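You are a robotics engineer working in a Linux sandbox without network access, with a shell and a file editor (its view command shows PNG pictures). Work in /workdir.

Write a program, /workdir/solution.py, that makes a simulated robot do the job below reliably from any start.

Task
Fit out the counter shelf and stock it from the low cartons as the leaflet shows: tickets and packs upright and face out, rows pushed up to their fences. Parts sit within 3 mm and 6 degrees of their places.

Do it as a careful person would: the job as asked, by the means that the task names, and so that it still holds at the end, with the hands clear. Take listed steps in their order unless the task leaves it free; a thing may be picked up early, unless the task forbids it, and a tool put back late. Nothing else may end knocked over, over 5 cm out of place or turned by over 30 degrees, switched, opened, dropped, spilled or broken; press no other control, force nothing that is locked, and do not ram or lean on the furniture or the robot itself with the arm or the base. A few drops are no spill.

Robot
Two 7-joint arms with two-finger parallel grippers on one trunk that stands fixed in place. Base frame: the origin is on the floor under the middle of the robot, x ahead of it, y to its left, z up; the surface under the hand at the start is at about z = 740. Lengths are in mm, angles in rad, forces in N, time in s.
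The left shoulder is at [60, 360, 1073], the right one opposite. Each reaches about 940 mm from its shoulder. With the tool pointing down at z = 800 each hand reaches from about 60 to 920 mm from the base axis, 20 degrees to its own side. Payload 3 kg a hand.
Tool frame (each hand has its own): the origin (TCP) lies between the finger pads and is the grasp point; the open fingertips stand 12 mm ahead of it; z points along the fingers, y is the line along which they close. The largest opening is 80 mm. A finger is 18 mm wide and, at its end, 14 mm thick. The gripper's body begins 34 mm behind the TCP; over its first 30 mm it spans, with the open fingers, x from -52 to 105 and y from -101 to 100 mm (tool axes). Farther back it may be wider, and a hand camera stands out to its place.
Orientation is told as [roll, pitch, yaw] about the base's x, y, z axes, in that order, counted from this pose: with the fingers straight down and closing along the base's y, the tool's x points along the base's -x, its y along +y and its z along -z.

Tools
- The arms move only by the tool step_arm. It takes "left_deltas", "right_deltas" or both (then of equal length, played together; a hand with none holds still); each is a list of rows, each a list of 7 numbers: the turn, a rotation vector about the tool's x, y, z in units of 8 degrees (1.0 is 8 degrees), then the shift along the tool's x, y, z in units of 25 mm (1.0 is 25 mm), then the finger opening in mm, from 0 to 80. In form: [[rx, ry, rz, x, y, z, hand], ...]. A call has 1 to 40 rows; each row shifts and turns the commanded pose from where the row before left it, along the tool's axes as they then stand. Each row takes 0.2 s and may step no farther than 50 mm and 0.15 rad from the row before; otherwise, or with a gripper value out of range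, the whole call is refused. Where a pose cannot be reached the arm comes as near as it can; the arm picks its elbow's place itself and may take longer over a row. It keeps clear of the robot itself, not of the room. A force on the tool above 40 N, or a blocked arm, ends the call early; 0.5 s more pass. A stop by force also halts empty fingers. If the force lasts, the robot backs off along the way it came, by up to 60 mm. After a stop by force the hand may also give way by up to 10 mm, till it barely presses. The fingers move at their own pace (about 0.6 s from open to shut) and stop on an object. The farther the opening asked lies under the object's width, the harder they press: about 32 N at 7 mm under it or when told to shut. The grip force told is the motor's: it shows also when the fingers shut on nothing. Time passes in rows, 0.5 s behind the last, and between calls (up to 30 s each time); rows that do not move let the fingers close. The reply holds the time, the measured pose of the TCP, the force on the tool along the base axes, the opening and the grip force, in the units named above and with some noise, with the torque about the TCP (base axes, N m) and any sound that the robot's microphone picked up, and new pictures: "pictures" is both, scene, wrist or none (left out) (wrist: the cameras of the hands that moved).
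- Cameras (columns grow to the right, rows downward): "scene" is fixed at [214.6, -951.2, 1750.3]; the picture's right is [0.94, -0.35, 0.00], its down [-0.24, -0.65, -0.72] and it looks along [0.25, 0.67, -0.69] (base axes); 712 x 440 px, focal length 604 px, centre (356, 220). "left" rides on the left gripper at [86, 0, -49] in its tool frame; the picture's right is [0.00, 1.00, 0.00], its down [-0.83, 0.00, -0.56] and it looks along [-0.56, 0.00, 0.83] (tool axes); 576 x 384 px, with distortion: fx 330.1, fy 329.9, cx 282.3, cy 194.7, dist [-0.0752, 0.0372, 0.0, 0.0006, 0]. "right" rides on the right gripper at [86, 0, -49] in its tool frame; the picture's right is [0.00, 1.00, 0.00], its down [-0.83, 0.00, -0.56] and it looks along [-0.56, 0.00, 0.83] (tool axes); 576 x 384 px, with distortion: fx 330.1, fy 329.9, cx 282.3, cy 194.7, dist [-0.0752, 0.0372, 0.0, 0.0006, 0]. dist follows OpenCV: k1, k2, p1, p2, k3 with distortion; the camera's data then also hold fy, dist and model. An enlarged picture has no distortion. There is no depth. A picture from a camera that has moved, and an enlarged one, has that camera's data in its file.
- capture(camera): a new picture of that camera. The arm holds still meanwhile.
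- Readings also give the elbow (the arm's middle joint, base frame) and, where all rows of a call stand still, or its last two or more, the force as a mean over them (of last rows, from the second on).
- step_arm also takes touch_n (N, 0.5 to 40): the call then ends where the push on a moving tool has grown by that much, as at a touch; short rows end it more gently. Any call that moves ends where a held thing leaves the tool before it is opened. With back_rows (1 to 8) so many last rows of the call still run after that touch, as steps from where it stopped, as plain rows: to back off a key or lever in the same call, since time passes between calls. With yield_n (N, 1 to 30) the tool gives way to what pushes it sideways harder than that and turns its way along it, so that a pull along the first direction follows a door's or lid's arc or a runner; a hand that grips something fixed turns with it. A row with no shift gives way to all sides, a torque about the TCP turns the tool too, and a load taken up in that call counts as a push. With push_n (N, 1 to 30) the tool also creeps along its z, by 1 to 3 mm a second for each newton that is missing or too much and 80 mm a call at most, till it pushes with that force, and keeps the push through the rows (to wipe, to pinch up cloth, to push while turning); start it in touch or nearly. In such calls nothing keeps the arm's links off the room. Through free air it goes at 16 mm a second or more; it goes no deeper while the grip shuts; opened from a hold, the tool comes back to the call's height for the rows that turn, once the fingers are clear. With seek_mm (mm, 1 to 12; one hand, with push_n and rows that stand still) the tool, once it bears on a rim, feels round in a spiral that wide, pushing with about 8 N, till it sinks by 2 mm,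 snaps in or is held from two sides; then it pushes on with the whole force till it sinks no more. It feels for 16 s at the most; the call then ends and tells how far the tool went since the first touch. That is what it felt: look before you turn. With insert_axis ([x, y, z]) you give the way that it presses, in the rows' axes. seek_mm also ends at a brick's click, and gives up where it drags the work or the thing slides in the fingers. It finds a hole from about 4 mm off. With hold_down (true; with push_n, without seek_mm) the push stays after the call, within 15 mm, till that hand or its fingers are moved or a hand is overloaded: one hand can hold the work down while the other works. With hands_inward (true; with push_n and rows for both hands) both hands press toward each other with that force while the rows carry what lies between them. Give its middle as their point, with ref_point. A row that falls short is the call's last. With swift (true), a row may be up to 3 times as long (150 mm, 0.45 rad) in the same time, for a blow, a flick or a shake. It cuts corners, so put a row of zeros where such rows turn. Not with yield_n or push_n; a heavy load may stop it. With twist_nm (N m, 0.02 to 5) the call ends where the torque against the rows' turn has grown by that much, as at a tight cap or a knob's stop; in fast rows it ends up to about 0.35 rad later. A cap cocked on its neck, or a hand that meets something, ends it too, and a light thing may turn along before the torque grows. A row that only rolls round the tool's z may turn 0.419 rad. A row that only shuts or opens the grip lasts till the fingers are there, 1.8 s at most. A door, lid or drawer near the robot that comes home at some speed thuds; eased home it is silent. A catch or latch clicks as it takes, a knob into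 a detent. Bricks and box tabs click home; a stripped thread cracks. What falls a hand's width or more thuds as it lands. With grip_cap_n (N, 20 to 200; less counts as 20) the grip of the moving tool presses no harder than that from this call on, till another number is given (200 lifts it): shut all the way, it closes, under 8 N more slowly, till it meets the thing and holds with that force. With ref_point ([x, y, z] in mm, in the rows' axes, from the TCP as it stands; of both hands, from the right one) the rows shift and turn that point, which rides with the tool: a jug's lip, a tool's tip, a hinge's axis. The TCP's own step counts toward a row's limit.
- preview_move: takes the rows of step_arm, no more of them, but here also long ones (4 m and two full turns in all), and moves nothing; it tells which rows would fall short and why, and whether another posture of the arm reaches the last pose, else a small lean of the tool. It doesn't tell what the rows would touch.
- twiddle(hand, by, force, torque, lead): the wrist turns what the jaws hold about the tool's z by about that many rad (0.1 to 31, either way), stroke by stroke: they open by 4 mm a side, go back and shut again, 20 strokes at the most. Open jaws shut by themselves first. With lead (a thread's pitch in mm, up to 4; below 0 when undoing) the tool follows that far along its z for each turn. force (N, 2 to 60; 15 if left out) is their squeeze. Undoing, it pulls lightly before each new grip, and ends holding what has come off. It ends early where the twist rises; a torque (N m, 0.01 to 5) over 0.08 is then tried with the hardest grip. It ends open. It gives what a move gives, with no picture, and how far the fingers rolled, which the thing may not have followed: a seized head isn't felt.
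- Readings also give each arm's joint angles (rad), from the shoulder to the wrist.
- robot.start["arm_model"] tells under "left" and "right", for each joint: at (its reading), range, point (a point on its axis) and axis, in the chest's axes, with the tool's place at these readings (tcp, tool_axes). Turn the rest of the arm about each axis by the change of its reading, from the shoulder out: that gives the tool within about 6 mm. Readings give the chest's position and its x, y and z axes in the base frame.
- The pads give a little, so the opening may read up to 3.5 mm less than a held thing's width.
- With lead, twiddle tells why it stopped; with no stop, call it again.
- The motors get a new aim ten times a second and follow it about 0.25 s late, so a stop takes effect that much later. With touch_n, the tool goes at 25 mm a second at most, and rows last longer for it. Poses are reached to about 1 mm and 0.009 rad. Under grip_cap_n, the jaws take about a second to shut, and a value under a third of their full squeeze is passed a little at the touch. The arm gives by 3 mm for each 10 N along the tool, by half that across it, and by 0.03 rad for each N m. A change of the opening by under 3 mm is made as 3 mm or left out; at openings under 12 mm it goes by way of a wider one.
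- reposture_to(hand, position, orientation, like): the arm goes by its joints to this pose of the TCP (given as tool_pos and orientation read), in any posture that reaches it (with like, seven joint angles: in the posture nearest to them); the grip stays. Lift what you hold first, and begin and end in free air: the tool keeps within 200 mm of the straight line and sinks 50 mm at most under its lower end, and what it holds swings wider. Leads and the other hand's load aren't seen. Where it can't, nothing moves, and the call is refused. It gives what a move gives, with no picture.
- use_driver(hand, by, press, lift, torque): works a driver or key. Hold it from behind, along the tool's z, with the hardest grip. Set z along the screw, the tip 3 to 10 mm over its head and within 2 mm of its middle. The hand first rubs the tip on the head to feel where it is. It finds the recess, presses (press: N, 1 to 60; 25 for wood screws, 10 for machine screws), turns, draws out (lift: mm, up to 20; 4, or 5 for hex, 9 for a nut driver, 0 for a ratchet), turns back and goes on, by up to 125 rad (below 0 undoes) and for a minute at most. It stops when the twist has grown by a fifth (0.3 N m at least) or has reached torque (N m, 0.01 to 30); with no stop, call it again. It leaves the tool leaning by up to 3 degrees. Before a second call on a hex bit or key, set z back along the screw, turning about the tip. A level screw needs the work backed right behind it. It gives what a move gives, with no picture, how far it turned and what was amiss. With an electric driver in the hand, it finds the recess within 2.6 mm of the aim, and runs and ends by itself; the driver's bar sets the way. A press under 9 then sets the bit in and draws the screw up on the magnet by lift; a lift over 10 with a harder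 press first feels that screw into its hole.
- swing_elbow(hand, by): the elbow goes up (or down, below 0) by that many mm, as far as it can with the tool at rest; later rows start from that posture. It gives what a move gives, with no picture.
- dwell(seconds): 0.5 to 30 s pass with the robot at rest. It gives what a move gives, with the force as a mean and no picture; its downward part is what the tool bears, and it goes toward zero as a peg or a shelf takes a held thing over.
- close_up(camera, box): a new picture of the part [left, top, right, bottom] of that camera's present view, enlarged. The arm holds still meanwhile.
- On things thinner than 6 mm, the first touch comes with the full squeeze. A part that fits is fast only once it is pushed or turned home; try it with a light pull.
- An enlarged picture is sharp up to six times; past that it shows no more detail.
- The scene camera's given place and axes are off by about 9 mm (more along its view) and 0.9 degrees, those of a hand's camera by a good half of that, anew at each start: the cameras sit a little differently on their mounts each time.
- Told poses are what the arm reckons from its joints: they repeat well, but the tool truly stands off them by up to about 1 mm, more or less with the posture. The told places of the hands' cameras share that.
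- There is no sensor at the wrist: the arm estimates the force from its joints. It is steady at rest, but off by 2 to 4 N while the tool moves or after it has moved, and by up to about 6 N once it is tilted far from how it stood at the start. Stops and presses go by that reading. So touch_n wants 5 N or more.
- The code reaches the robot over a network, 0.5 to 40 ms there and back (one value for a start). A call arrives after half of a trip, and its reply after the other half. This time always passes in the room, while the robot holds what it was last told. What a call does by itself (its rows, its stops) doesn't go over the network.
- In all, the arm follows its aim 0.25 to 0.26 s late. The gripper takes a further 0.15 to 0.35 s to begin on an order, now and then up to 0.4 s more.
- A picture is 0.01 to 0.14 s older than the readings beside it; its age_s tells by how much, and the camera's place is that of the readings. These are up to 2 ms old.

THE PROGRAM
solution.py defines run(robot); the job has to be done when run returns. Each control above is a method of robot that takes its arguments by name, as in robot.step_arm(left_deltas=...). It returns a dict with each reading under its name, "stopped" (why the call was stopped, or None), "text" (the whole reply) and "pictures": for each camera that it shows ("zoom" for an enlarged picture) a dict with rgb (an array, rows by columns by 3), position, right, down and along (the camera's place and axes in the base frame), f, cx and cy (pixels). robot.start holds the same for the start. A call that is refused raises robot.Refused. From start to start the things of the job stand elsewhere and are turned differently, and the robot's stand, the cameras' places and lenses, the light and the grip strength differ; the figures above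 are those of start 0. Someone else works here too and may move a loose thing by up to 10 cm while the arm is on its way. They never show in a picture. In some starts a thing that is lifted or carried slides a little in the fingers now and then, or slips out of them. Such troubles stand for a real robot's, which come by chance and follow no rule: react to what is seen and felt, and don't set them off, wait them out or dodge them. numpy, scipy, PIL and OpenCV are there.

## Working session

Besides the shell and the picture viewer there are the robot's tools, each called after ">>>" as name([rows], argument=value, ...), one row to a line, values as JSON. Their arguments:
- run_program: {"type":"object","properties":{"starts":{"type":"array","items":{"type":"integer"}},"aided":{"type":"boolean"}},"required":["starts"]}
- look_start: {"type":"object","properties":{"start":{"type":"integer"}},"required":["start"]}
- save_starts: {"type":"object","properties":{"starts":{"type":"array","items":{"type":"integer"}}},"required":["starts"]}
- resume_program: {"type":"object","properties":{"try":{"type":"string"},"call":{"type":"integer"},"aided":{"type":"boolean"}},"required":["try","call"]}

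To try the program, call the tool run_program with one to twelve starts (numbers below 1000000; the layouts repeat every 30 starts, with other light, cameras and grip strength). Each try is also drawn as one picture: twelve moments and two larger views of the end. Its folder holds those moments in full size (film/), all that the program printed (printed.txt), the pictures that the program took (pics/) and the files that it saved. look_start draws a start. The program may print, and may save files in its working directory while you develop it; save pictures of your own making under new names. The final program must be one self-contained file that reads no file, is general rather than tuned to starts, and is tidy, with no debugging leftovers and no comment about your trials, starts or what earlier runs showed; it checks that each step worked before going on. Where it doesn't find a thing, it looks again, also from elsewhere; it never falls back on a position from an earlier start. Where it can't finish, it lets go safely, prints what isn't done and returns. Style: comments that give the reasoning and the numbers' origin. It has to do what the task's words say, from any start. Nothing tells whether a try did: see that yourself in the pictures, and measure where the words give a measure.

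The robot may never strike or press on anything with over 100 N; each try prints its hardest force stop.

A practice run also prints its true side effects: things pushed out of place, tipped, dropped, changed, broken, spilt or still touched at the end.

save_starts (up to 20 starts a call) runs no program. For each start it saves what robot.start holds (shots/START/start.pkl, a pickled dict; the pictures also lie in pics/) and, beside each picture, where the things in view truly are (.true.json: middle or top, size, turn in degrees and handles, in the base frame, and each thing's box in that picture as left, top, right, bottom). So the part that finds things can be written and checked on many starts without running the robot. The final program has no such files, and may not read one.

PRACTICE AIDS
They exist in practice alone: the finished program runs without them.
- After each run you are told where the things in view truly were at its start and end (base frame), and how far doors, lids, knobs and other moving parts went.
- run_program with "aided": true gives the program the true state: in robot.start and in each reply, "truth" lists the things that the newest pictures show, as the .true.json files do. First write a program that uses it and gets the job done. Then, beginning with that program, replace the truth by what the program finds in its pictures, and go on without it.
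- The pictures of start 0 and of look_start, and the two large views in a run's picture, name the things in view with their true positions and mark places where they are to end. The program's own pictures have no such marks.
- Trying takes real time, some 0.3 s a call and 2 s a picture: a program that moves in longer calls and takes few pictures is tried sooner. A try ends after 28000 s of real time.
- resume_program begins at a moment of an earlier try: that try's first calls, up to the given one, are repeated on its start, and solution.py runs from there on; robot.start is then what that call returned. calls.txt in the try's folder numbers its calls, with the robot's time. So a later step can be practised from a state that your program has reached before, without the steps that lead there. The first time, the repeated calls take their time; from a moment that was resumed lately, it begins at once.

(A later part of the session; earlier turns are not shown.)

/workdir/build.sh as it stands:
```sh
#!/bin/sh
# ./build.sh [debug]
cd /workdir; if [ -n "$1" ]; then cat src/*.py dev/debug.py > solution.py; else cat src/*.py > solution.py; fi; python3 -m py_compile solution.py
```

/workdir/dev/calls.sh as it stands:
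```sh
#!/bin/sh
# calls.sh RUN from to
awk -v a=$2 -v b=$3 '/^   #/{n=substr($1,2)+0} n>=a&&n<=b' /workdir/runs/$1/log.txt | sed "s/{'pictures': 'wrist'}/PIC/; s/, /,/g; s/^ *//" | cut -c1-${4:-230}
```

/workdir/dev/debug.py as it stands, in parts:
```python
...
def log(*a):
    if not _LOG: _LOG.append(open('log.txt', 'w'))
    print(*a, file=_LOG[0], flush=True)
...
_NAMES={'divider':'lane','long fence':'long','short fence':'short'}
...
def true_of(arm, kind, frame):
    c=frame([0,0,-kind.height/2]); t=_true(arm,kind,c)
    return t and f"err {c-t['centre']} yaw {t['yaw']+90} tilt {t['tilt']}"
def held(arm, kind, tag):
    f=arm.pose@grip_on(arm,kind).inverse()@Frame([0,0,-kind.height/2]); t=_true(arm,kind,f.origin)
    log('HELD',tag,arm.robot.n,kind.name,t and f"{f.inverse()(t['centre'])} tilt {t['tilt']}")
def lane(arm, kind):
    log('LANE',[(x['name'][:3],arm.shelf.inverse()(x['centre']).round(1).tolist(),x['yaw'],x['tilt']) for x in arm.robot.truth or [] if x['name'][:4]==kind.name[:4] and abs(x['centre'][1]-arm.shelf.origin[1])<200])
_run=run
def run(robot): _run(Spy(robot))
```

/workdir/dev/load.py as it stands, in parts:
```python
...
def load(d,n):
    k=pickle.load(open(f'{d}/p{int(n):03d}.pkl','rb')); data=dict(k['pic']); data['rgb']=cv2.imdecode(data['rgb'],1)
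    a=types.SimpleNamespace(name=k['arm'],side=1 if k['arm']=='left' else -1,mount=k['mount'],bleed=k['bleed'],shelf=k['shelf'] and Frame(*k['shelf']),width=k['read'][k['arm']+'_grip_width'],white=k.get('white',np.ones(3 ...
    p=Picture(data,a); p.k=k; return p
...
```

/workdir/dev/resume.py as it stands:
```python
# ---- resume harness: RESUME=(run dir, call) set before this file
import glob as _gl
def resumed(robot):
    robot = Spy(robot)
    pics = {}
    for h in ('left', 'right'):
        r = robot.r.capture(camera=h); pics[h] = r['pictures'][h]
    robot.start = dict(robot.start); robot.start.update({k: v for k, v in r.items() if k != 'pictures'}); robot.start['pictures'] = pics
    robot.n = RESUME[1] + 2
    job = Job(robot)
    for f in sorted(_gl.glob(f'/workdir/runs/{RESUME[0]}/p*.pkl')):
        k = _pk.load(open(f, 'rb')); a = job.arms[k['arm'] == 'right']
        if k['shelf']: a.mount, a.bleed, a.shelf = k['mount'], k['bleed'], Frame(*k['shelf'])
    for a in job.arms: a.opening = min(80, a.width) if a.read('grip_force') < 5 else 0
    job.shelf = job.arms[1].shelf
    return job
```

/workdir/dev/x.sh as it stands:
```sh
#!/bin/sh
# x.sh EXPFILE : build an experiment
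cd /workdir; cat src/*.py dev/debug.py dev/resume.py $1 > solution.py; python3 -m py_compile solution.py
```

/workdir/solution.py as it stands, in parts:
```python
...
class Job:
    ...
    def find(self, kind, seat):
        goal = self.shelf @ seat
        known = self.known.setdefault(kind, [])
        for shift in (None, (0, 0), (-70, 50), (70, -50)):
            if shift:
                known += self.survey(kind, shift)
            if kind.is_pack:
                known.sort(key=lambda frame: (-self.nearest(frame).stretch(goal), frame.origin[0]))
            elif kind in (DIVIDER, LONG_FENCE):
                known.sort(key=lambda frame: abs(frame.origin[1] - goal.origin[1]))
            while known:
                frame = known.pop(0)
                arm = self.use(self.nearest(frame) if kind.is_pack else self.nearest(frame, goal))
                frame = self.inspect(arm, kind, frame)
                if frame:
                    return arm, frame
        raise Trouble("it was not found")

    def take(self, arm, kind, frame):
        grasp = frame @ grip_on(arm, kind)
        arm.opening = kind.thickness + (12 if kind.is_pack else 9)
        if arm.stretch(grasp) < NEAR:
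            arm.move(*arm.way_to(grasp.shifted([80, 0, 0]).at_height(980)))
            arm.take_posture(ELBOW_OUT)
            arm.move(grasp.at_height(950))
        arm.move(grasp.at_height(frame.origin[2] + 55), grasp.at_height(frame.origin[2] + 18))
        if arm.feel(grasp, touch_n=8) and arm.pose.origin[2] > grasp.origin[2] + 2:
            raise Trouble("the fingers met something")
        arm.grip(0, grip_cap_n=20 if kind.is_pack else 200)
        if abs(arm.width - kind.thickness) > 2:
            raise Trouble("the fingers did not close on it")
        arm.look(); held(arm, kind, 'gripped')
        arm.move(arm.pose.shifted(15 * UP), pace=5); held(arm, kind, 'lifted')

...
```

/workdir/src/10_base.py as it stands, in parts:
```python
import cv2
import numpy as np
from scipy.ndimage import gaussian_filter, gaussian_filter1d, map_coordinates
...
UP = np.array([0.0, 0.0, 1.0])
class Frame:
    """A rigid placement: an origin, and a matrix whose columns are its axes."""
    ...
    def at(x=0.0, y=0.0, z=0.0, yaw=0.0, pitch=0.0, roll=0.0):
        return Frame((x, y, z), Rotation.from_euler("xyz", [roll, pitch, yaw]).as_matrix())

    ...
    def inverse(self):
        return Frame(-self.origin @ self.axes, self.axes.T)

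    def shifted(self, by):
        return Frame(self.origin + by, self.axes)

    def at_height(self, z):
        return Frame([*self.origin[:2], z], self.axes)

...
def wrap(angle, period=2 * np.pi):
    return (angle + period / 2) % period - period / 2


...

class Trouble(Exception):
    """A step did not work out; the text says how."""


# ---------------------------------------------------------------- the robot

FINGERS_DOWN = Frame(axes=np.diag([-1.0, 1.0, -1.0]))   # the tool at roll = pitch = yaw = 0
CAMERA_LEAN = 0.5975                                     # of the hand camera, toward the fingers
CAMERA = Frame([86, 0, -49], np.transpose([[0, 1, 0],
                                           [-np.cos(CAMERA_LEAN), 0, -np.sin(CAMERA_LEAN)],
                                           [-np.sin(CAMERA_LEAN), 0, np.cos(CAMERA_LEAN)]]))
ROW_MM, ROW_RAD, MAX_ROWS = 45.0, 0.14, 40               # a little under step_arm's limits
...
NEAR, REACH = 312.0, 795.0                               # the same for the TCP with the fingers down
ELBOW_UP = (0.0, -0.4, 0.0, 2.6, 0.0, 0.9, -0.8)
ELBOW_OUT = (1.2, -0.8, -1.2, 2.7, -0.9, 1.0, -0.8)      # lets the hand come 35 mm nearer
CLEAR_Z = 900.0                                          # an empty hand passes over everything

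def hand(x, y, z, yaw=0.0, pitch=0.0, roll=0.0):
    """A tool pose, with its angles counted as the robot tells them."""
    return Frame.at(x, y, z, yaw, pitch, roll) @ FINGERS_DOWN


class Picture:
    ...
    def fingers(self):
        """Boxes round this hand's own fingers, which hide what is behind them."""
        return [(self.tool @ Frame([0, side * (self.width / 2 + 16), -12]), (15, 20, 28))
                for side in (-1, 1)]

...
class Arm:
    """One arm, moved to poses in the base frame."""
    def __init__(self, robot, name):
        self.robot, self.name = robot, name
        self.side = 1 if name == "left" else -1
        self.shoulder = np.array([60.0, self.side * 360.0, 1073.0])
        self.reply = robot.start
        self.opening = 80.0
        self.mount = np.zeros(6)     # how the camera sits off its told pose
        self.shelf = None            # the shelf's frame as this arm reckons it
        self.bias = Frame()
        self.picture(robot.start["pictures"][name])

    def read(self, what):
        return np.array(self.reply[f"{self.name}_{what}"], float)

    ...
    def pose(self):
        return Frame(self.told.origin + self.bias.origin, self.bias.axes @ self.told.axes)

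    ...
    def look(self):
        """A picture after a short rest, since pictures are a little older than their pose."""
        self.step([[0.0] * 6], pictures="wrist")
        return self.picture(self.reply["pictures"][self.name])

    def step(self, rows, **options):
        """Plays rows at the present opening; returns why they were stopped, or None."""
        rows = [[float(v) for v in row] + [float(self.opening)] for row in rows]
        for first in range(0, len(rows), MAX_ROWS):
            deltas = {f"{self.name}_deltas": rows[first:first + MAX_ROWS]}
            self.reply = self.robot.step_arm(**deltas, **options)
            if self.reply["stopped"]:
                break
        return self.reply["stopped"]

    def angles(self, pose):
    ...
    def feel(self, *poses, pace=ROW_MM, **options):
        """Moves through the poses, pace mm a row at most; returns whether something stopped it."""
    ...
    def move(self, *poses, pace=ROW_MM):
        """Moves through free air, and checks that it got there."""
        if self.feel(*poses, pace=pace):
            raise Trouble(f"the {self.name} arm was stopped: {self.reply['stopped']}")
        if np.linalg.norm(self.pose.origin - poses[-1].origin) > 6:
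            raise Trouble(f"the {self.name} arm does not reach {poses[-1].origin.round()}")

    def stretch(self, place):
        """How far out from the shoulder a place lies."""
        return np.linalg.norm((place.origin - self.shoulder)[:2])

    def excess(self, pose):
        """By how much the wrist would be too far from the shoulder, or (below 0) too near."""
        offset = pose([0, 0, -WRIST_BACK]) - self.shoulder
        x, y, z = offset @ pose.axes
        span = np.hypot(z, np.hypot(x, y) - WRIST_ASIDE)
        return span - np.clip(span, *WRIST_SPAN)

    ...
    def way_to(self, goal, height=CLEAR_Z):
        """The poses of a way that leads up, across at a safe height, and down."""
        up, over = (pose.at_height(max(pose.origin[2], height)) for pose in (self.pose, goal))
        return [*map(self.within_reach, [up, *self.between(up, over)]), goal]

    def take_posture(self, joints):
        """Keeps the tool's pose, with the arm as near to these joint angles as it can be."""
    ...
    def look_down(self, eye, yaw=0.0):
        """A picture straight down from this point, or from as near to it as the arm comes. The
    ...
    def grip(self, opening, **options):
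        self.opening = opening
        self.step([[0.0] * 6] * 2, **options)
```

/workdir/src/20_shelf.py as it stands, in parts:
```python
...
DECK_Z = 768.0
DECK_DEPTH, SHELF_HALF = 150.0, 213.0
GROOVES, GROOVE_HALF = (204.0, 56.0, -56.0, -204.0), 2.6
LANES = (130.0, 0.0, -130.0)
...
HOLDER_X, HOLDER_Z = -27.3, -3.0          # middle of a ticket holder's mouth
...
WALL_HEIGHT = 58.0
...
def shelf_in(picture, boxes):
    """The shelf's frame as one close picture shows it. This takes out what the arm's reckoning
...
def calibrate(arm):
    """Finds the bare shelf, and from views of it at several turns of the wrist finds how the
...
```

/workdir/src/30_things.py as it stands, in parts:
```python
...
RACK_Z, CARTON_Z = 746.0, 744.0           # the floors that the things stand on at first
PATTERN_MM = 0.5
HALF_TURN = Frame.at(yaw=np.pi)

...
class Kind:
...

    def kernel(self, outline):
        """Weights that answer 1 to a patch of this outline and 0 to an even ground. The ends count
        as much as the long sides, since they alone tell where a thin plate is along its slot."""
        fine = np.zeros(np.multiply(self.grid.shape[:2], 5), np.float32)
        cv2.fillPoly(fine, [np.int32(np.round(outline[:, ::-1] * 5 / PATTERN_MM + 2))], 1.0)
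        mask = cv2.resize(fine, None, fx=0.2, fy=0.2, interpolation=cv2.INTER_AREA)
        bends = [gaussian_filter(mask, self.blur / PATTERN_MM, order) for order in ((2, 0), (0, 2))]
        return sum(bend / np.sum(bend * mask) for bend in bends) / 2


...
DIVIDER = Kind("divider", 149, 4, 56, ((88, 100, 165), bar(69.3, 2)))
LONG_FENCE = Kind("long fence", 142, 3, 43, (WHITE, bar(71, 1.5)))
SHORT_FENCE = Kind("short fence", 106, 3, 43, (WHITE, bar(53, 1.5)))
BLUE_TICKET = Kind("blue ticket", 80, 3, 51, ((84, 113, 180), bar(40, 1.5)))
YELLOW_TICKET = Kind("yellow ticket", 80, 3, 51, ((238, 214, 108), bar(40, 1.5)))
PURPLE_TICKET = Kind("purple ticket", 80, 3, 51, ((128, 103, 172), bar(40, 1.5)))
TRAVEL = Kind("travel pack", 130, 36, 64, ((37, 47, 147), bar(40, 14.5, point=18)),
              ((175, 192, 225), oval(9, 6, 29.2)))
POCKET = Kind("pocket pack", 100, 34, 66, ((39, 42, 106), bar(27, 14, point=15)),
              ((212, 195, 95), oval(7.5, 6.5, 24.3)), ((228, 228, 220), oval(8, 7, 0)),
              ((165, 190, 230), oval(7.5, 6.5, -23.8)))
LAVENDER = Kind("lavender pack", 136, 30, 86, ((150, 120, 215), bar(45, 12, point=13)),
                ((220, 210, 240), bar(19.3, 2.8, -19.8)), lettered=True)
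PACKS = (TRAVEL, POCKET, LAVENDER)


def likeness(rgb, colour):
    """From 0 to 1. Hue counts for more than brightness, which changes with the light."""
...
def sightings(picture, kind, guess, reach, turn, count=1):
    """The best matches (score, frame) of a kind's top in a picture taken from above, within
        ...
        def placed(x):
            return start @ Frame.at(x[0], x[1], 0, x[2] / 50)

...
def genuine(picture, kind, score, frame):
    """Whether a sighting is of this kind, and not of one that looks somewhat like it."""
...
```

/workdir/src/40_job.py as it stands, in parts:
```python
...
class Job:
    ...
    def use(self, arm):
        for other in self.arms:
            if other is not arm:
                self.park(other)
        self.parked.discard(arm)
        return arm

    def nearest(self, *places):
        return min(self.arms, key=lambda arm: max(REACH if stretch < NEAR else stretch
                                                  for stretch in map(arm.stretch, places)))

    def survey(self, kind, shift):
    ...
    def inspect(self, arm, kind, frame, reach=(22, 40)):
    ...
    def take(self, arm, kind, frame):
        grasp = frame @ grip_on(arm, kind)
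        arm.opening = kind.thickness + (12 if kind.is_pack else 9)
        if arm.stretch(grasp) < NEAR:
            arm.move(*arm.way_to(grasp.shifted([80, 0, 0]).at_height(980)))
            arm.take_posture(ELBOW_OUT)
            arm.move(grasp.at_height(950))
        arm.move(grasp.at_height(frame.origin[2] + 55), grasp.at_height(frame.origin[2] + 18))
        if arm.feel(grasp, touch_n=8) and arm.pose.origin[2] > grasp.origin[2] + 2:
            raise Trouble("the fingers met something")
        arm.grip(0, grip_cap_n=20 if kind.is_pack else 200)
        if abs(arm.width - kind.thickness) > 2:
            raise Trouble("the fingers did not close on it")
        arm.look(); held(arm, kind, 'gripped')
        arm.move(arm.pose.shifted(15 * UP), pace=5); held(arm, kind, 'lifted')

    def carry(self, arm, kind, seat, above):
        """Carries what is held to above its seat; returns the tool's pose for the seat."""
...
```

```bash
cd /workdir
cat > dev/exp7.py <<'E'
RESUME=('017_start48',222)
def leaning(kind,a,r=7):
    c=np.array([kind.thickness/2-r,0,r-kind.height])
    return Frame(c+[r*a,0,0])@Frame.at(pitch=a)@Frame(-c)
def grip_on(arm, kind):
    return hand(0, 0, -6 if kind is TRAVEL else -8, -arm.side * np.pi / 2)
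def run(robot):
    job=resumed(robot)
    for kind,y,count,deg in ((LAVENDER,LANES[2],4,13),(POCKET,0,3,17),(TRAVEL,LANES[0],3,17)):
      for index in range(count):
        log('=====',kind.name,index)
        seat = Frame([(index + 0.5) * kind.thickness+0.3*index, y, kind.height])
        known=job.known.setdefault(kind,[])
        if not known: known+=job.survey(kind,(0,0))
        known.sort(key=lambda f:(f.origin[1]>job.shelf.origin[1],f.origin[0])); frame=known.pop(0)
        arm=job.use(job.nearest(frame)); frame=job.inspect(arm,kind,frame)
        job.take(arm,kind,frame)
        spot=seat@leaning(kind,np.radians(deg if index else 0))
        goal=job.carry(arm,kind,spot,np.array([4,0,50]))
        arm.move(goal.shifted([4,0,15]))
        arm.feel(goal.shifted([0,0,6]),goal.shifted(-4*UP),pace=2,touch_n=5)
        log('touch',arm.pose.origin-goal.origin,arm.force); arm.look(); lane(arm,kind)
        arm.grip(kind.thickness+3); arm.look(); lane(arm,kind)
        arm.move(arm.pose.shifted(12*UP),pace=5); arm.look(); lane(arm,kind)
        arm.move(arm.pose.shifted(30*UP),pace=5); 
        seen=job.inspect(arm,kind,arm.shelf@seat,(8,10)); lane(arm,kind)
        log('placed', seen and ((arm.shelf @ seat).inverse() @ seen).origin)
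E
sed -i 's/kind.thickness + (12 if kind.is_pack else 9)/kind.thickness + 9/' src/40_job.py; dev/x.sh dev/exp7.py
```

```text
(no output)
```

>>> resume_program(try="017_start48", call=222, aided=true)

```text
start 48: the program ran to its end; ended at 761 s after 218 calls; force stops 0; side effects: none; picture: runs/019_start48/film.png
truly, at the start (base frame, mm): lane divider middle [340.0, 195.0, 774.0], turned -91.0 degrees; lane divider middle [338.0, -5.0, 774.0], turned -91.0 degrees; lane divider middle [371.0, 195.0, 774.0], turned -91.0 degrees; lane divider middle [369.0, -5.0, 774.0], turned -91.0 degrees; long front fence middle [310.0, 245.0, 767.0], turned -91.0 degrees; blue price ticket middle [276.0, -29.0, 771.0], turned -91.0 degrees; short front fence middle [308.0, 96.0, 767.0], turned -91.0 degrees; yellow price ticket middle [279.0, 221.0, 771.0], turned -91.0 degrees; long front fence middle [306.0, -53.0, 767.0], turned -91.0 degrees; purple price ticket middle [277.0, 96.0, 771.0], turned -91.0 degrees; lavender wipes pack middle [367.0, 439.0, 787.0], turned -85.0 degrees; pocket wipes pack middle [429.0, 443.0, 777.0], turned -88.0 degrees; travel wipes pack middle [492.0, 447.0, 776.0], turned -85.0 degrees; lavender wipes pack middle [555.0, 451.0, 787.0], turned 93.0 degrees; pocket wipes pack middle [618.0, 455.0, 777.0], turned -84.0 degrees; travel wipes pack middle [359.0, -244.0, 776.0], turned -85.0 degrees
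truly, at the end (base frame, mm): lane divider middle [542.0, 304.0, 784.0], turned 0.0 degrees; lane divider middle [543.0, -104.0, 784.0], turned -180.0 degrees; lane divider middle [543.0, 156.0, 784.0], turned 0.0 degrees; lane divider middle [541.0, 44.0, 784.0], turned 0.0 degrees; long front fence middle [464.0, 231.0, 777.0], turned -90.0 degrees; blue price ticket middle [440.0, 230.0, 782.0], turned -90.0 degrees; short front fence middle [464.0, 100.0, 777.0], turned -90.0 degrees; yellow price ticket middle [440.0, 100.0, 781.0], turned -90.0 degrees; long front fence middle [464.0, -29.0, 777.0], turned -90.0 degrees; purple price ticket middle [442.0, -30.0, 781.0], turned -90.0 degrees; lavender wipes pack middle [543.0, -30.0, 811.0], turned -90.0 degrees; pocket wipes pack middle [519.0, 100.0, 801.0], turned -90.0 degrees; travel wipes pack middle [566.0, 225.0, 800.0], turned -94.0 degrees; lavender wipes pack middle [573.0, -30.0, 811.0], turned -90.0 degrees; pocket wipes pack middle [554.0, 101.0, 801.0], turned -90.0 degrees; travel wipes pack middle [485.0, 230.0, 800.0], turned -91.0 degrees
```

```bash
cd /workdir && grep -v '^   #' runs/019_start48/log.txt | grep -v '^HELD\|^local\|^see\|LANE \[\]' | sed 's/, /,/g' | cut -c1-200
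```

```text
===== lavender pack 0
touch [ 0.39 -0.09  1.15] [ 0.6 -0.9  0.4]
placed [-0.53 -0.33  0.  ]
===== lavender pack 1
touch [ 0.09 -0.16  0.79] [-0.4 -1.1  1.1]
placed [ 0.8  -0.01  0.  ]
===== lavender pack 2
touch [ 0.51 -0.92 -0.51] [0.6 0.4 0.8]
LANE [('lav',[84.5,-131.1,43.4],-90.0,13)]
LANE [('lav',[85.5,-131.2,43.4],-90.0,14)]
LANE [('lav',[82.5,-131.1,43.4],-90.0,10)]
LANE [('lav',[75.5,-131.1,42.4],-89.0,0)]
placed [-0.    0.17  0.  ]
===== lavender pack 3
touch [-0.01 -0.11 -0.38] [0.3 0.1 0.1]
LANE [('lav',[75.5,-131.1,42.4],-89.0,0),('lav',[115.5,-131.2,43.4],-90.0,12)]
LANE [('lav',[74.5,-131.1,42.4],-90.0,1),('lav',[113.5,-131.2,43.4],-90.0,11)]
LANE [('lav',[75.5,-131.1,42.4],-90.0,0),('lav',[113.5,-131.2,43.4],-90.0,10)]
LANE [('lav',[74.5,-131.1,42.4],-90.0,0),('lav',[104.5,-131.2,42.4],-90.0,0)]
placed [-0.36 -0.62  0.  ]
===== pocket pack 0
touch [ 0.71 -0.38  0.1 ] [ 0.9 -0.7  0.8]
placed [ 0.37 -0.52  0.  ]
===== pocket pack 1
touch [-0.12 -0.14 -0.38] [-0.1 -0.6 -0.6]
LANE [('poc',[60.6,-1.1,34.4],-91.0,17)]
LANE [('poc',[59.6,-1.1,34.4],-91.0,16)]
LANE [('poc',[57.6,-1.1,34.4],-90.0,12)]
LANE [('poc',[51.6,-1.1,32.4],-90.0,0)]
placed [ 0.79 -0.13  0.  ]
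===== pocket pack 2
touch [0.14 0.49 3.67] [ 0.7 -1.5  0.4]
LANE [('poc',[51.6,-1.1,32.4],-90.0,0),('poc',[95.6,-1.2,39.4],-90.0,16)]
LANE [('poc',[50.6,-1.1,32.4],-90.0,1),('poc',[93.6,-0.2,34.4],-90.0,13)]
LANE [('poc',[50.6,-1.1,32.4],-90.0,0),('poc',[85.6,-0.2,32.4],-90.0,0)]
LANE [('poc',[50.6,-1.1,32.4],-90.0,0),('poc',[85.6,-0.2,32.4],-90.0,0)]
placed [0.59 0.35 0.  ]
===== travel pack 0
touch [ 0.13  0.43 -0.29] [ 0.3 -0.7  1.3]
LANE [('tra',[17.5,131.2,32.6],-90.0,0)]
LANE [('tra',[17.5,131.2,32.6],-90.0,0)]
LANE [('tra',[17.5,131.2,32.6],-90.0,0)]
LANE [('tra',[17.5,131.2,32.6],-90.0,0)]
placed [-0.25  0.81  0.  ]
===== travel pack 1
touch [-0.24 -0.1  -0.11] [ 0.2 -1.2  2.1]
LANE [('tra',[17.5,131.2,32.6],-90.0,0)]
LANE [('tra',[17.5,131.2,32.6],-91.0,1)]
LANE [('tra',[17.5,130.2,32.6],-91.0,0)]
LANE [('tra',[17.5,130.2,32.6],-91.0,0)]
placed [0.24 0.47 0.  ]
===== travel pack 2
touch [ 2.65 -0.21 10.62] [ 0.5  1.  -1.1]
LANE [('tra',[102.7,127.8,46.4],-92.0,17),('tra',[16.7,128.9,31.4],-91.0,0)]
LANE [('tra',[98.7,123.8,31.4],-94.0,2),('tra',[16.7,128.9,31.4],-91.0,0)]
LANE [('tra',[97.7,123.8,31.4],-94.0,0),('tra',[16.7,128.9,31.4],-91.0,0)]
LANE [('tra',[97.7,123.8,31.4],-94.0,0),('tra',[16.7,128.9,31.4],-91.0,0)]
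placed [ 7.03 -4.8   0.  ]
```

```bash
cd /workdir; cat > dev/last.py <<'E'
import sys,glob,pickle
for d in sys.argv[1:]:
    L={}
    for f in sorted(glob.glob(d+'/p*.pkl')):
        k=pickle.load(open(f,'rb'))
        for t in k['truth'] or []:
            if 'pack' not in t['name'] and t['foot_top_z'][0]>753: 
                e=L.setdefault((t['name'][:6],round(t['centre'][1]/40)),[]); v=(t['centre'][0 if 'div' not in t['name'] else 1],t['tilt'])
                if not e or e[-1][1:]!=v: e.append((f[-7:-4],*v))
    print(d)
    for k,v in L.items():
        if max(x[2] for x in v)>2: print('  ',k,' '.join(f'{a}:{b:.0f}/{c}' for a,b,c in v))
E
python3 dev/last.py runs/019_start48 runs/017_start{31,48,62,65} runs/015_start16 | cut -c1-200
```

```text
runs/019_start48
   ('long f', 6) 228:465/0 395:465/1 412:465/0 414:464/4
   ('short ', 2) 228:465/0 351:464/4
   ('long f', -1) 228:465/0 265:464/4
   ('purple', -1) 228:442/6
runs/017_start31
   ('short ', -1) 127:566/0 134:565/0 306:564/4
   ('long f', -4) 150:565/0 379:564/4 430:564/5 433:564/4
runs/017_start48
   ('short ', 2) 140:465/0 324:464/3 345:464/4
   ('long f', -1) 151:465/0 389:464/4
   ('purple', -1) 213:439/0 220:442/6
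runs/017_start62
   ('lane d', -1) 083:-55/0 090:-53/3 144:-52/5 403:-53/4 418:-54/0
   ('long f', 7) 107:515/0 115:514/2 169:516/4 254:514/4
   ('short ', 4) 128:515/0 355:514/4
   ('long f', 0) 151:515/0 418:514/4
runs/017_start65
   ('lane d', -4) 090:-154/0 097:-156/5
   ('short ', 1) 130:565/0 324:564/4
   ('long f', -2) 148:565/0 389:564/4
   ('blue p', 4) 168:539/0 175:542/6
runs/015_start16
   ('lane d', 6) 034:254/1 041:256/5 251:255/2
```

```bash
cd /workdir && cat > dev/moved.py <<'E'
import sys,glob,pickle,json,numpy as np
for d in sys.argv[1:]:
    s=int(d.split('start')[1])%30; L={}
    for f in glob.glob(f'shots/{s}/pics/*.true.json'):
        j=json.load(open(f)); j=j if isinstance(j,list) else j['things']
        for t in j: L[tuple(t['centre'])]=t
    seen=set(); out=[]
    for f in sorted(glob.glob(d+'/p*.pkl')):
        k=pickle.load(open(f,'rb'))
        for t in k['truth'] or []:
            if t['foot_top_z'][0]<748:
                dd=min(np.linalg.norm(np.subtract(t['centre'],c)) for c,u in L.items() if u['name']==t['name']) if any(u['name']==t['name'] for u in L.values()) else 0
                key=(t['name'],round(dd/8))
                if dd>8 and key not in seen: seen.add(key); out.append(f"{f[-7:-4]} {t['name'][:8]} {dd:.0f} yaw{t['yaw']} t{t['tilt']}")
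    print(d,out)
E
python3 dev/moved.py runs/01[457]_* | cut -c1-400; dev/calls.sh 017_start20 230 236 330
```

```text
runs/014_start0 ['009 lavender 724 yaw-94.0 t0', '011 pocket w 716 yaw89.0 t0']
runs/014_start1 []
runs/014_start11 []
runs/014_start16 []
runs/014_start2 ['007 lavender 689 yaw-91.0 t0', '011 pocket w 696 yaw92.0 t0']
runs/014_start20 []
runs/014_start3 []
runs/014_start5 ['013 travel w 687 yaw-91.0 t0']
runs/015_start16 ['195 long fro 8 yaw-86.0 t4']
runs/017_start11 []
runs/017_start20 []
runs/017_start31 ['008 lavender 670 yaw-98.0 t0', '012 pocket w 665 yaw85.0 t0', '012 travel w 189 yaw-97.0 t0']
runs/017_start48 []
runs/017_start62 ['054 lane div 9 yaw-90.0 t3', '462 lavender 36 yaw78.0 t90']
runs/017_start65 ['004 travel w 687 yaw-91.0 t0']
#230 t384.0 r n1 [391.6,-389.9,867.8] [-0.002,0.6,0.085] F[1.5,0.5,1.0] w79.9/80 g0.0 PIC 
see travel pack 230 0.63 [ 345.37 -395.36  808.  ] 3.8 err [0.37 1.64 0.  ] yaw 3.0 tilt 0
#231 t388.5 r n18 [426.2,-397.1,980.3] [-0.002,-0.005,1.634] F[-0.5,-1.1,0.4] w47.9/48 g0.1  
#232 reposture_to [1.005,-0.888,-1.119,2.69,-0.871,1.133,-1.082]
#233 t391.6 r n2 [344.6,-395.7,950.7] [-0.003,0.004,1.637] F[0.6,-0.1,0.1] w47.9/48 g0.1  
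#234 t393.4 r n3 [345.7,-395.1,825.7] [0.003,-0.005,1.63] F[-0.2,-1.2,-0.2] w47.9/48 g0.1  
#235 t394.6 r n1 [345.4,-396.3,810.9] [0.004,-0.007,1.639] F[1.4,-0.2,0.7] w47.9/48 g0.1 {'touch_n': 8} right hand out of reach,approached as far as the arm can: row 1 (row 1: the arm would meet the robot's body; short by 11.0 mm and 0.0 rad)
#236 t396.3 r n2 [345.7,-396.0,810.9] [0.004,-0.007,1.639] F[1.0,-0.2,0.0] w35.6/0 g18.8 {'grip_cap_n': 20} 
```

```bash
cd /workdir && cp -r src dev/src_v1 && python3 - <<'E'
import re
s=open('src/10_base.py').read()
s=s.replace('''class Trouble(Exception):
    """A step did not work out; the text says how."""
''','''class Trouble(Exception):
    """A step did not work out; the text says how."""


class Astray(Trouble):
    """A thing has left the hand or its place, and lies somewhere near this point."""

    def __init__(self, text, near):
        super().__init__(text)
        self.near = near
''')
s=s.replace('''ELBOW_OUT = (1.2, -0.8, -1.2, 2.7, -0.9, 1.0, -0.8)      # lets the hand come 35 mm nearer
''','')
s=s.replace('''        self.bias = Frame()
''','''        self.load = None             # what the fingers hold
        self.bias = Frame()
''')
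s=s.replace('''            if self.reply["stopped"]:
                break
        return self.reply["stopped"]
''','''            self.check_load()
            if self.reply["stopped"] or "out of reach" in self.reply["text"]:
                break
        return self.reply["stopped"]

    def check_load(self):
        load = self.load
        if load and ("left the tool" in str(self.reply["stopped"]) or self.width < 0.6 * load.width):
            self.load = None
            raise Astray("it slipped out of the fingers", (self.pose @ load.grip.inverse()).origin)
''')
open('src/10_base.py','w').write(s.replace('import cv2\n','from collections import namedtuple\n\nimport cv2\n'))
E
cat > src/40_job.py <<'E'

# ---------------------------------------------------------------- taking and setting down

SEAT_DEPTH = 12.0          # every slot's floor lies this far under the deck
FINGER_GAP = 16.5          # a finger's thickness, and room to open a little
SAG = 15.0                 # a thing may have slid down this far and still be held
VIEW_HEIGHT = 155.0        # the longest thing just fills a picture from here
CARRY_PACE = 25.0          # mm a row

# What a hand holds: the tool's pose in the thing's frame, the opening, and where it came from.
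Load = namedtuple("Load", "kind grip width home")


def grip_on(arm, kind, along=0.0):
    """The tool's pose in the frame of a thing that it holds by its faces, with the camera to the
    arm's own side. A pack is taken high, so that the gripper clears the taller packs beside it."""
    depth = 14 if not kind.is_pack else 8 if kind is LAVENDER else 6
    return hand(0, arm.side * along, -depth, -arm.side * np.pi / 2)


def leaning(kind, angle):
    """A pack's frame, in its upright one, once it has rolled back by this angle on the rounded
    edge of its foot."""
    centre = np.array([kind.thickness / 2 - PACK_ROUNDING, 0, PACK_ROUNDING - kind.height])
    return Frame(centre + [PACK_ROUNDING * angle, 0, 0]) @ Frame.at(pitch=angle) @ Frame(-centre)


def inspect(arm, kind, frame, reach=(22, 40)):
    """An upright thing's frame, measured from straight above, where an error in its height does
    not shift it. None if no such thing stands within reach of the frame."""
    for _ in range(4):
        picture = arm.look_down(frame.origin + VIEW_HEIGHT * UP, wrap(frame.yaw, np.pi))
        score, seen = sightings(picture, kind, frame, reach, 0.15)[0]
        log('see', kind.name, arm.robot.n, round(score, 2), seen.origin, round(np.degrees(seen.yaw), 1), true_of(arm, kind, seen))
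        off, frame = abs((frame.inverse() @ seen).origin), seen
        if off[0] < kind.thickness / 6 + 2 and off[1] < 8:
            break
    return frame if score > 0.35 and genuine(picture, kind, score, frame) else None


def take(arm, kind, frame, grip):
    """Grips an upright thing by its faces and eases it off its floor."""
    grasp = frame @ grip
    arm.opening = kind.thickness + 9
    arm.move(*arm.way_to(grasp.at_height(frame.origin[2] + 55), frame.origin[2] + 55))
    arm.feel(grasp, touch_n=8)
    short = arm.pose.origin - grasp.origin
    if np.linalg.norm(short) > 4:
        raise Trouble("the fingers did not get round it")
    arm.grip(0, grip_cap_n=20 if kind.is_pack else 200)
    if abs(arm.width - kind.thickness) > 2:
        raise Trouble("the fingers did not close on it")
    arm.load = Load(kind, grip.shifted(short[2] * UP), arm.width, frame)
    arm.move(arm.pose.shifted(15 * UP), pace=5)


def carry(arm, place):
    """Lifts the load clear of everything that stands, and takes it across to above the place."""
    kind, grip = arm.load.kind, arm.load.grip
    tallest = DECK_Z + (kind.height if kind.is_pack else DIVIDER.height - SEAT_DEPTH)
    up, *across, _ = arm.way_to(place @ grip, tallest + SAG + kind.height + grip.origin[2])
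    arm.move(up, pace=CARRY_PACE)
    arm.move(*across, pace=CARRY_PACE)


def lower(arm, place, *via):
    """Lowers the load till it bears on something; returns how far above its place that is."""
    goal = place @ arm.load.grip
    if not arm.feel(*(goal.shifted(shift) for shift in via), goal.shifted(SAG * UP), touch_n=7):
        arm.feel(goal.shifted(-4 * UP), pace=2, touch_n=5.5)
    log('touch', arm.pose.origin - goal.origin)
    return arm.pose.origin[2] - goal.origin[2]


def let_go(arm):
    """Opens no wider than needed, so as to touch no neighbour, and rises clear."""
    arm.load = None
    arm.grip(min(80, max(12, arm.width + 3.2)))
    arm.move(arm.pose.shifted(42 * UP), pace=7)


def stand(arm, place):
    """Sets the pack down, coming in from a little behind so as not to graze what is in front."""
    carry(arm, place.shifted([3, 0, 0]))
    if lower(arm, place, [3, 0, SAG + 10]) > SAG + 3:
        raise Trouble("something is in the way where it is to stand")
    let_go(arm)


def in_slot(arm):
    """Whether the held plate resists a small shift to either side, as it does only in a slot."""
    middle, forces = arm.pose.shifted(1.5 * UP), []
    for shift in (2.5, -2.5, 0):
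        arm.feel(middle @ Frame([0, shift, 0]), pace=1.5)
        forces.append(arm.force @ middle.axes[:, 1])
    log('INSLOT', forces)
    return abs(forces[1] - forces[0]) > 8


def slot_in(arm, place, *via):
    """Lowers the plate into a slot. If it bears early, it has met the rim or slid in the fingers."""
    goal = place @ arm.load.grip
    if lower(arm, place, *via) > 3:
        arm.step([[0.0] * 6] * 3, push_n=8, seek_mm=3)
        log('SEEK', arm.pose.origin - goal.origin)
        if arm.pose.origin[2] > goal.origin[2] + 3 and not in_slot(arm):
            raise Trouble("it did not go into its slot")
    let_go(arm)


def put_back(arm):
    """Returns the load to where it was taken from."""
    kind, home = arm.load.kind, arm.load.home
    carry(arm, home)
    if kind.is_pack:
        lower(arm, home)
        let_go(arm)
    else:
        slot_in(arm, home)

E
cat > src/60_job.py <<'E'

# ---------------------------------------------------------------- the job

FENCE_X = -2.1             # midway between the front rail and the deck
ATTEMPTS = 5

# A lavender pack is so tall that fingers cannot push it low enough: it would tip. So it is set
# down leaning back by this much, which makes room for the front finger, and rocks upright against
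# the row as the fingers leave.
LEAN = np.radians(13)


class Job:
    def __init__(self, robot):
        self.arms = [Arm(robot, "left"), Arm(robot, "right")]
        self.shelf = Frame.at(500, 40, DECK_Z)
        self.parked = set()
        self.known = {kind: [] for kind in KINDS}    # where things of each kind were seen to stand
        self.placed = []                             # kinds and their seats in the shelf's frame

    # ---- sharing the room between the arms

    def use(self, arm):
        """Sends the other arm out of the way, to its own side and with its elbow up."""
        for other in self.arms:
            if other is not arm and other not in self.parked:
                other.move(*other.way_to(hand(400, other.side * 620, 1050, -other.side * 0.8), 950))
                other.take_posture(ELBOW_UP)
                self.parked.add(other)
        self.parked.discard(arm)
        return arm

    def nearest(self, *places):
        return min(self.arms, key=lambda arm: max(map(arm.stretch, places)))

    def choose_grip(self, kind, frame, goal):
        """The arm and grip for a thing. A plate is taken off its middle, so that the camera sees
        past its end; a pack only where the arm would not reach it or its goal otherwise."""
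        first = self.nearest(frame) if kind.is_pack else self.nearest(frame, goal)
        alongs = np.array([0, 0.25, -0.25]) * kind.length if kind.is_pack else [max(0, kind.length / 2 - 60)]

        def drawbacks(way):
            arm, grip = way
            return not arm.reaches(frame @ grip), arm is not first, not arm.reaches(goal @ grip)

        return min(((arm, grip_on(arm, kind, along)) for along in alongs for arm in self.arms),
                   key=drawbacks)

    # ---- finding things

    def on_shelf(self, frame):
        x, y, _ = self.shelf.inverse()(frame.origin)
        return x > -40 and abs(y) < SHELF_HALF

    def survey(self, kind, shift):
        """Rough frames of all things of a kind, from high above the cartons or the rack."""
        found = []
        for x, y in ((40, 370), (40, -350)) if kind.is_pack else ((-135, 0),):
            middle = self.shelf @ Frame([x + shift[0], y + shift[1], 0])
            arm = self.use(self.nearest(middle))
            if kind.is_pack:
                picture = arm.look_down(middle.at_height(1150).origin)
                seen = sightings(picture, kind, middle.at_height(CARTON_Z + kind.height), (290, 130), 0.45, 4)
                found += [sighting for sighting in seen if genuine(picture, kind, *sighting)]
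            else:
                picture = arm.look_down(middle.at_height(1100).origin, arm.side * np.pi / 2)
                seen = sightings(picture, kind, middle.at_height(RACK_Z + kind.height), (110, 230), 0.15, 5)
                found += [sighting for sighting in seen if sighting[0] > 0.55 * seen[0][0]]
        return [frame for _, frame in found if not self.on_shelf(frame)]

    def fetch(self, kind, spot):
        """Finds a thing of this kind and takes it; returns the arm that holds it."""
        goal = self.shelf @ spot
        known = self.known[kind]
        for shift in (None, (0, 0), (-70, 70), (70, -70)):
            if shift:
                known += self.survey(kind, shift)
            # The front of a lane is the easiest to reach, so it gets the packs from farthest away.
            if kind.is_pack:
                known.sort(key=lambda frame: (not self.on_shelf(frame), -self.nearest(frame).stretch(goal)))
            elif kind in (DIVIDER, LONG_FENCE):
                known.sort(key=lambda frame: abs(frame.origin[1] - goal.origin[1]))
            while known:
                frame = known.pop(0)
                arm, grip = self.choose_grip(kind, goal if self.on_shelf(frame) else frame, goal)
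                frame = inspect(self.use(arm), kind, frame)
                if frame:
                    chosen, grip = self.choose_grip(kind, goal if self.on_shelf(frame) else frame, goal)
                    known.insert(0, frame)
                    if chosen is arm:
                        take(arm, kind, frame, grip)
                        known.pop(0)
                        return arm
        raise Trouble("it was not found")

    # ---- dividers, fences and tickets

    def fit(self, kind, x, y):
        seat = Frame([x, y, kind.height - SEAT_DEPTH])
        arm = self.fetch(kind, seat)
        if kind is DIVIDER:
            seat = seat @ Frame.at(yaw=arm.side * np.pi / 2)
        # A divider ends at the back wall, so it comes down past the wall a little in front of it.
        hover = np.array([-6.0 if kind is DIVIDER else 0, 0, SEAT_DEPTH + SAG])
        carry(arm, arm.shelf @ seat.shifted(hover))
        if arm.feel(arm.shelf @ seat.shifted(hover) @ arm.load.grip, touch_n=8):
            raise Trouble("something is in the way of its slot")
        boxes = [other.box(arm.shelf @ place) for other, place in [*self.placed, (kind, seat.shifted(hover))]]
        place = shelf_in(arm.look(), boxes) @ seat
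        held(arm, kind, 'carried')
        grip = arm.load.grip
        slot_in(arm, place)
        self.straighten(arm, kind, place, grip)
        self.placed.append((kind, seat))

    def straighten(self, arm, kind, place, grip):
        """A slot has play, and a plate that is let go under strain tips over to one side of it.
        Gripping it once more stands it up; each further try is made a little to one side."""
        for shift in (0, 0.7, -0.7, 0.3, -0.3, None):
            picture = arm.look_down(place.origin + VIEW_HEIGHT * UP, wrap(place.yaw, np.pi))
            score, seen = sightings(picture, kind, place, (7, 1), 0.03)[0]
            lean = (place.inverse() @ seen).origin[0]
            log('placed', arm.robot.n, round(score, 2), (place.inverse() @ seen).origin, true_of(arm, kind, seen))
            if score < 0.15 or abs(lean) > 8:
                raise Astray("it is not in its slot", place.origin)
            if abs(lean) < 2.6 or shift is None:
                return
            grasp = place @ grip.shifted([shift, 0, 0])
            arm.opening = 22
            arm.move(*arm.way_to(grasp.shifted(40 * UP), place.origin[2] + 50))
            if not arm.feel(grasp, touch_n=8):
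                arm.grip(0, grip_cap_n=20)
            let_go(arm)

    # ---- packs

    def check_row(self, arm, kind, seats):
        """How far the packs of a row stand off these seats."""
        middle = arm.shelf(np.mean([seat.origin for seat in seats], 0))
        picture = arm.look_down(middle + VIEW_HEIGHT * UP)
        offsets = []
        for seat in seats:
            place = arm.shelf @ seat
            score, seen = sightings(picture, kind, place, (kind.thickness / 3, 8), 0.08)[0]
            off = place.inverse() @ seen
            log('row', arm.robot.n, round(score, 2), off.origin, round(np.degrees(off.yaw), 1))
            if score < 0.3 or abs(off.yaw) > 0.2:
                raise Astray("it does not stand in its row", place.origin)
            offsets.append(off.origin)
        lane(arm, kind)
        return np.array(offsets)

    def push(self, kind, seat, gap):
        """Pushes a pack up to its seat from behind, with the fingers spread and as low as the
        gripper's body allows. The hand leans back a little, so that only the tips touch."""
        back, y = seat.origin[0] + kind.thickness / 2, seat.origin[1]
        arm = self.use(self.nearest(self.shelf @ seat))

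        def tips(x, z):
            return arm.shelf @ hand(x, y, z, 0, 0.14) @ Frame([-9, 0, -12])

        low, behind = kind.height - 43, back + gap + 4
        start = min(behind, DECK_DEPTH - 24)
        arm.opening = 0.4 * kind.length
        arm.move(*arm.way_to(tips(behind, kind.height + 20)))
        way = [tips(behind, WALL_HEIGHT + 5), tips(start, WALL_HEIGHT + 5)] if start < behind else []
        if arm.feel(*way, tips(start, low), touch_n=8) and arm.pose.origin[2] > tips(start, low).origin[2] + 5:
            raise Trouble("the fingers did not get behind the row")
        arm.feel(tips(back + 0.3, low), pace=3, touch_n=8)
        log('pushed', arm.pose.origin - tips(back, low).origin)
        arm.move(tips(back + 3, low), tips(back + 6, kind.height + 15), pace=12)
        return arm

    def stock(self, kind, y, index, count):
        seats = [Frame([(i + 0.5) * kind.thickness, y, kind.height]) for i in range(index + 1)]
        seat = seats[-1]
        slack = self.placed[-1][1].origin[0] - seats[-2].origin[0] if index else 0
        spot = seat.shifted([slack + FINGER_GAP if index else 0.5, 0, 0])
        arm = self.fetch(kind, spot)
        if not arm.reaches(self.shelf @ spot @ arm.load.grip) and kind is not LAVENDER:
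            # Too far for this arm: the other takes over from the right lane, which is still empty.
            relay = arm.shelf @ Frame([kind.thickness / 2 + 8, LANES[2], kind.height])
            stand(arm, relay)
            self.known[kind].append(relay)
            arm = self.fetch(kind, spot)
        leant = arm.shelf @ seat.shifted([0.3 * index, 0, 0]) @ leaning(kind, LEAN)
        behind = leant.shifted([slack + 3, 0, 0])
        if kind is LAVENDER and index and not arm.excess(behind @ arm.load.grip):
            if slack:
                carry(arm, behind)
                sag = lower(arm, behind)
                arm.feel(arm.pose.shifted(2.5 * UP), leant.shifted([-2, 0, sag + 2.5]) @ arm.load.grip, pace=2, touch_n=8)
                arm.feel(leant.shifted(sag * UP) @ arm.load.grip, pace=2, touch_n=8)
                let_go(arm)
                self.placed[-1] = (kind, seats[-2])
            else:
                stand(arm, leant)
            spot = seat
        else:
            stand(arm, arm.shelf @ spot)
        self.placed.append((kind, spot))
        row = [place for other, place in self.placed if other is kind]
        for _ in range(3):
            off = self.check_row(arm, kind, row)[-1]
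            gap = row[-1].origin[0] + off[0] - seat.origin[0]
            if gap < 2 or (kind is LAVENDER and index < count - 1):
                break
            arm = self.push(kind, seat, gap)
            row = seats
            self.placed[-len(row):] = [(kind, place) for place in row]

    def steps(self):
        yield from ((self.fit, DIVIDER, 75.0, y) for y in GROOVES)
        for kind, y in zip((LONG_FENCE, SHORT_FENCE, LONG_FENCE), LANES):
            yield self.fit, kind, FENCE_X, y
        for kind, y in zip(TICKETS, LANES):
            yield self.fit, kind, HOLDER_X, y
        for kind, y, count in zip(PACKS, LANES, (3, 3, 4)):
            yield from ((self.stock, kind, y, index, count) for index in range(count))

    def run(self):
        for arm in self.arms:
            calibrate(self.use(arm))
            self.shelf = arm.shelf
        for step, kind, *where in self.steps():
            for attempt in range(ATTEMPTS):
                log('=====', kind.name, where)
                try:
                    step(kind, *where)
                    break
                except Trouble as trouble:
                    print(self.arms[0].robot.n, kind.name, where, trouble); log('TROUBLE', trouble)
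                    arm = [arm for arm in self.arms if arm not in self.parked][0]
                    if isinstance(trouble, Astray):
                        if not collect(self, arm, kind, trouble.near) or 'slipped' not in str(trouble):
                            return
                    elif arm.load:
                        self.known[kind].insert(0, arm.load.home)
                        put_back(arm)
                    else:
                        let_go(arm)
            else:
                return
        self.use(None)


def run(robot):
    Job(robot).run()
E
python3 - <<'E'
s=open('/workdir/src/10_base.py').read()
s=s.replace('''    def excess(self, pose):''','''    def reaches(self, place):
        """Whether the hand, with its fingers down, can work at a place and above it."""
        return NEAR < self.stretch(place) < REACH

    def excess(self, pose):''')
open('/workdir/src/10_base.py','w').write(s)
s=open('/workdir/src/30_things.py').read()
s=s.replace('''    def kernel(self, outline):''','''    def box(self, frame, margin=2.0):
        """The box (frame of its middle, half sizes) round a thing of this kind."""
        return (frame @ Frame([0, 0, -self.height / 2]),
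                np.array([self.thickness, self.length, self.height]) / 2 + margin)

    def kernel(self, outline):''')
s=s.replace('''PACKS = (TRAVEL, POCKET, LAVENDER)
''','''PACKS = (TRAVEL, POCKET, LAVENDER)
TICKETS = (BLUE_TICKET, YELLOW_TICKET, PURPLE_TICKET)
KINDS = (DIVIDER, LONG_FENCE, SHORT_FENCE, *TICKETS, *PACKS)
''').replace('''PATTERN_MM = 0.5
''','''PACK_ROUNDING = 7.0                       # radius of a pack's long edges
PATTERN_MM = 0.5
''')
open('/workdir/src/30_things.py','w').write(s)
s=open('/workdir/dev/debug.py').read()
s=s.replace("f=arm.pose@grip_on(arm,kind).inverse()","f=arm.pose@arm.load.grip.inverse()")
s=s.replace("_run=run\n",'''def collect(job, arm, kind, near):
    nm=_NAMES.get(kind.name,kind.name.split()[0]); n0=arm.robot.n; T={}
    def see(eye):
        try: arm.look_down(np.array(eye,float))
        except Trouble as e: log('LOOKFAIL',e)
        for t in arm.robot.truth or []:
            if t['name'].startswith(nm): T[tuple(t['centre'])]=t
    for dx,dy in ((0,0),(110,0),(-110,0)): see([near[0]+dx,near[1]+dy,1080])
    others=[f([0,0,-kind.height/2]) for f in job.known[kind]]+[(job.shelf@p)([0,0,-kind.height/2]) for k,p in job.placed if k is kind]
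    C=[t for t in T.values() if t['tilt']>8 or all(np.linalg.norm(t['centre']-o)>9 for o in others)]
    _pk.dump(dict(kind=kind.name,near=near,n0=n0,n1=arm.robot.n,known={k.name:[(f.origin,f.axes) for f in v] for k,v in job.known.items()},placed=[(k.name,p.origin,p.axes) for k,p in job.placed]),open(f'state{n0}.pk','wb'))
    if not C: print('  SLIP',n0,kind.name,near.round(),'not in truth'); c=near; t=None
    else:
        t=min(C,key=lambda t:np.linalg.norm((t['centre']-near)[:2])); c=t['centre']
        print('  SLIP',n0,kind.name,near.round(),'->',t['centre'],t['yaw'],'tilt',t['tilt'],t['foot_top_z'])
    if t and t['tilt']<8 and t['foot_top_z'][0]<749:
        job.known[kind].insert(0,Frame.at(c[0],c[1],c[2]+kind.height/2,np.radians(t['yaw']+90))); return True
    for dx,dy in ((0,0),(90,0),(-90,0),(0,60),(0,-60)): see([c[0]+dx,c[1]+dy,1000])
_run=run
''')
open('/workdir/dev/debug.py','w').write(s)
E
mv src/40_job.py src/40_handling.py; ./build.sh d
```

```text
(no output)
```

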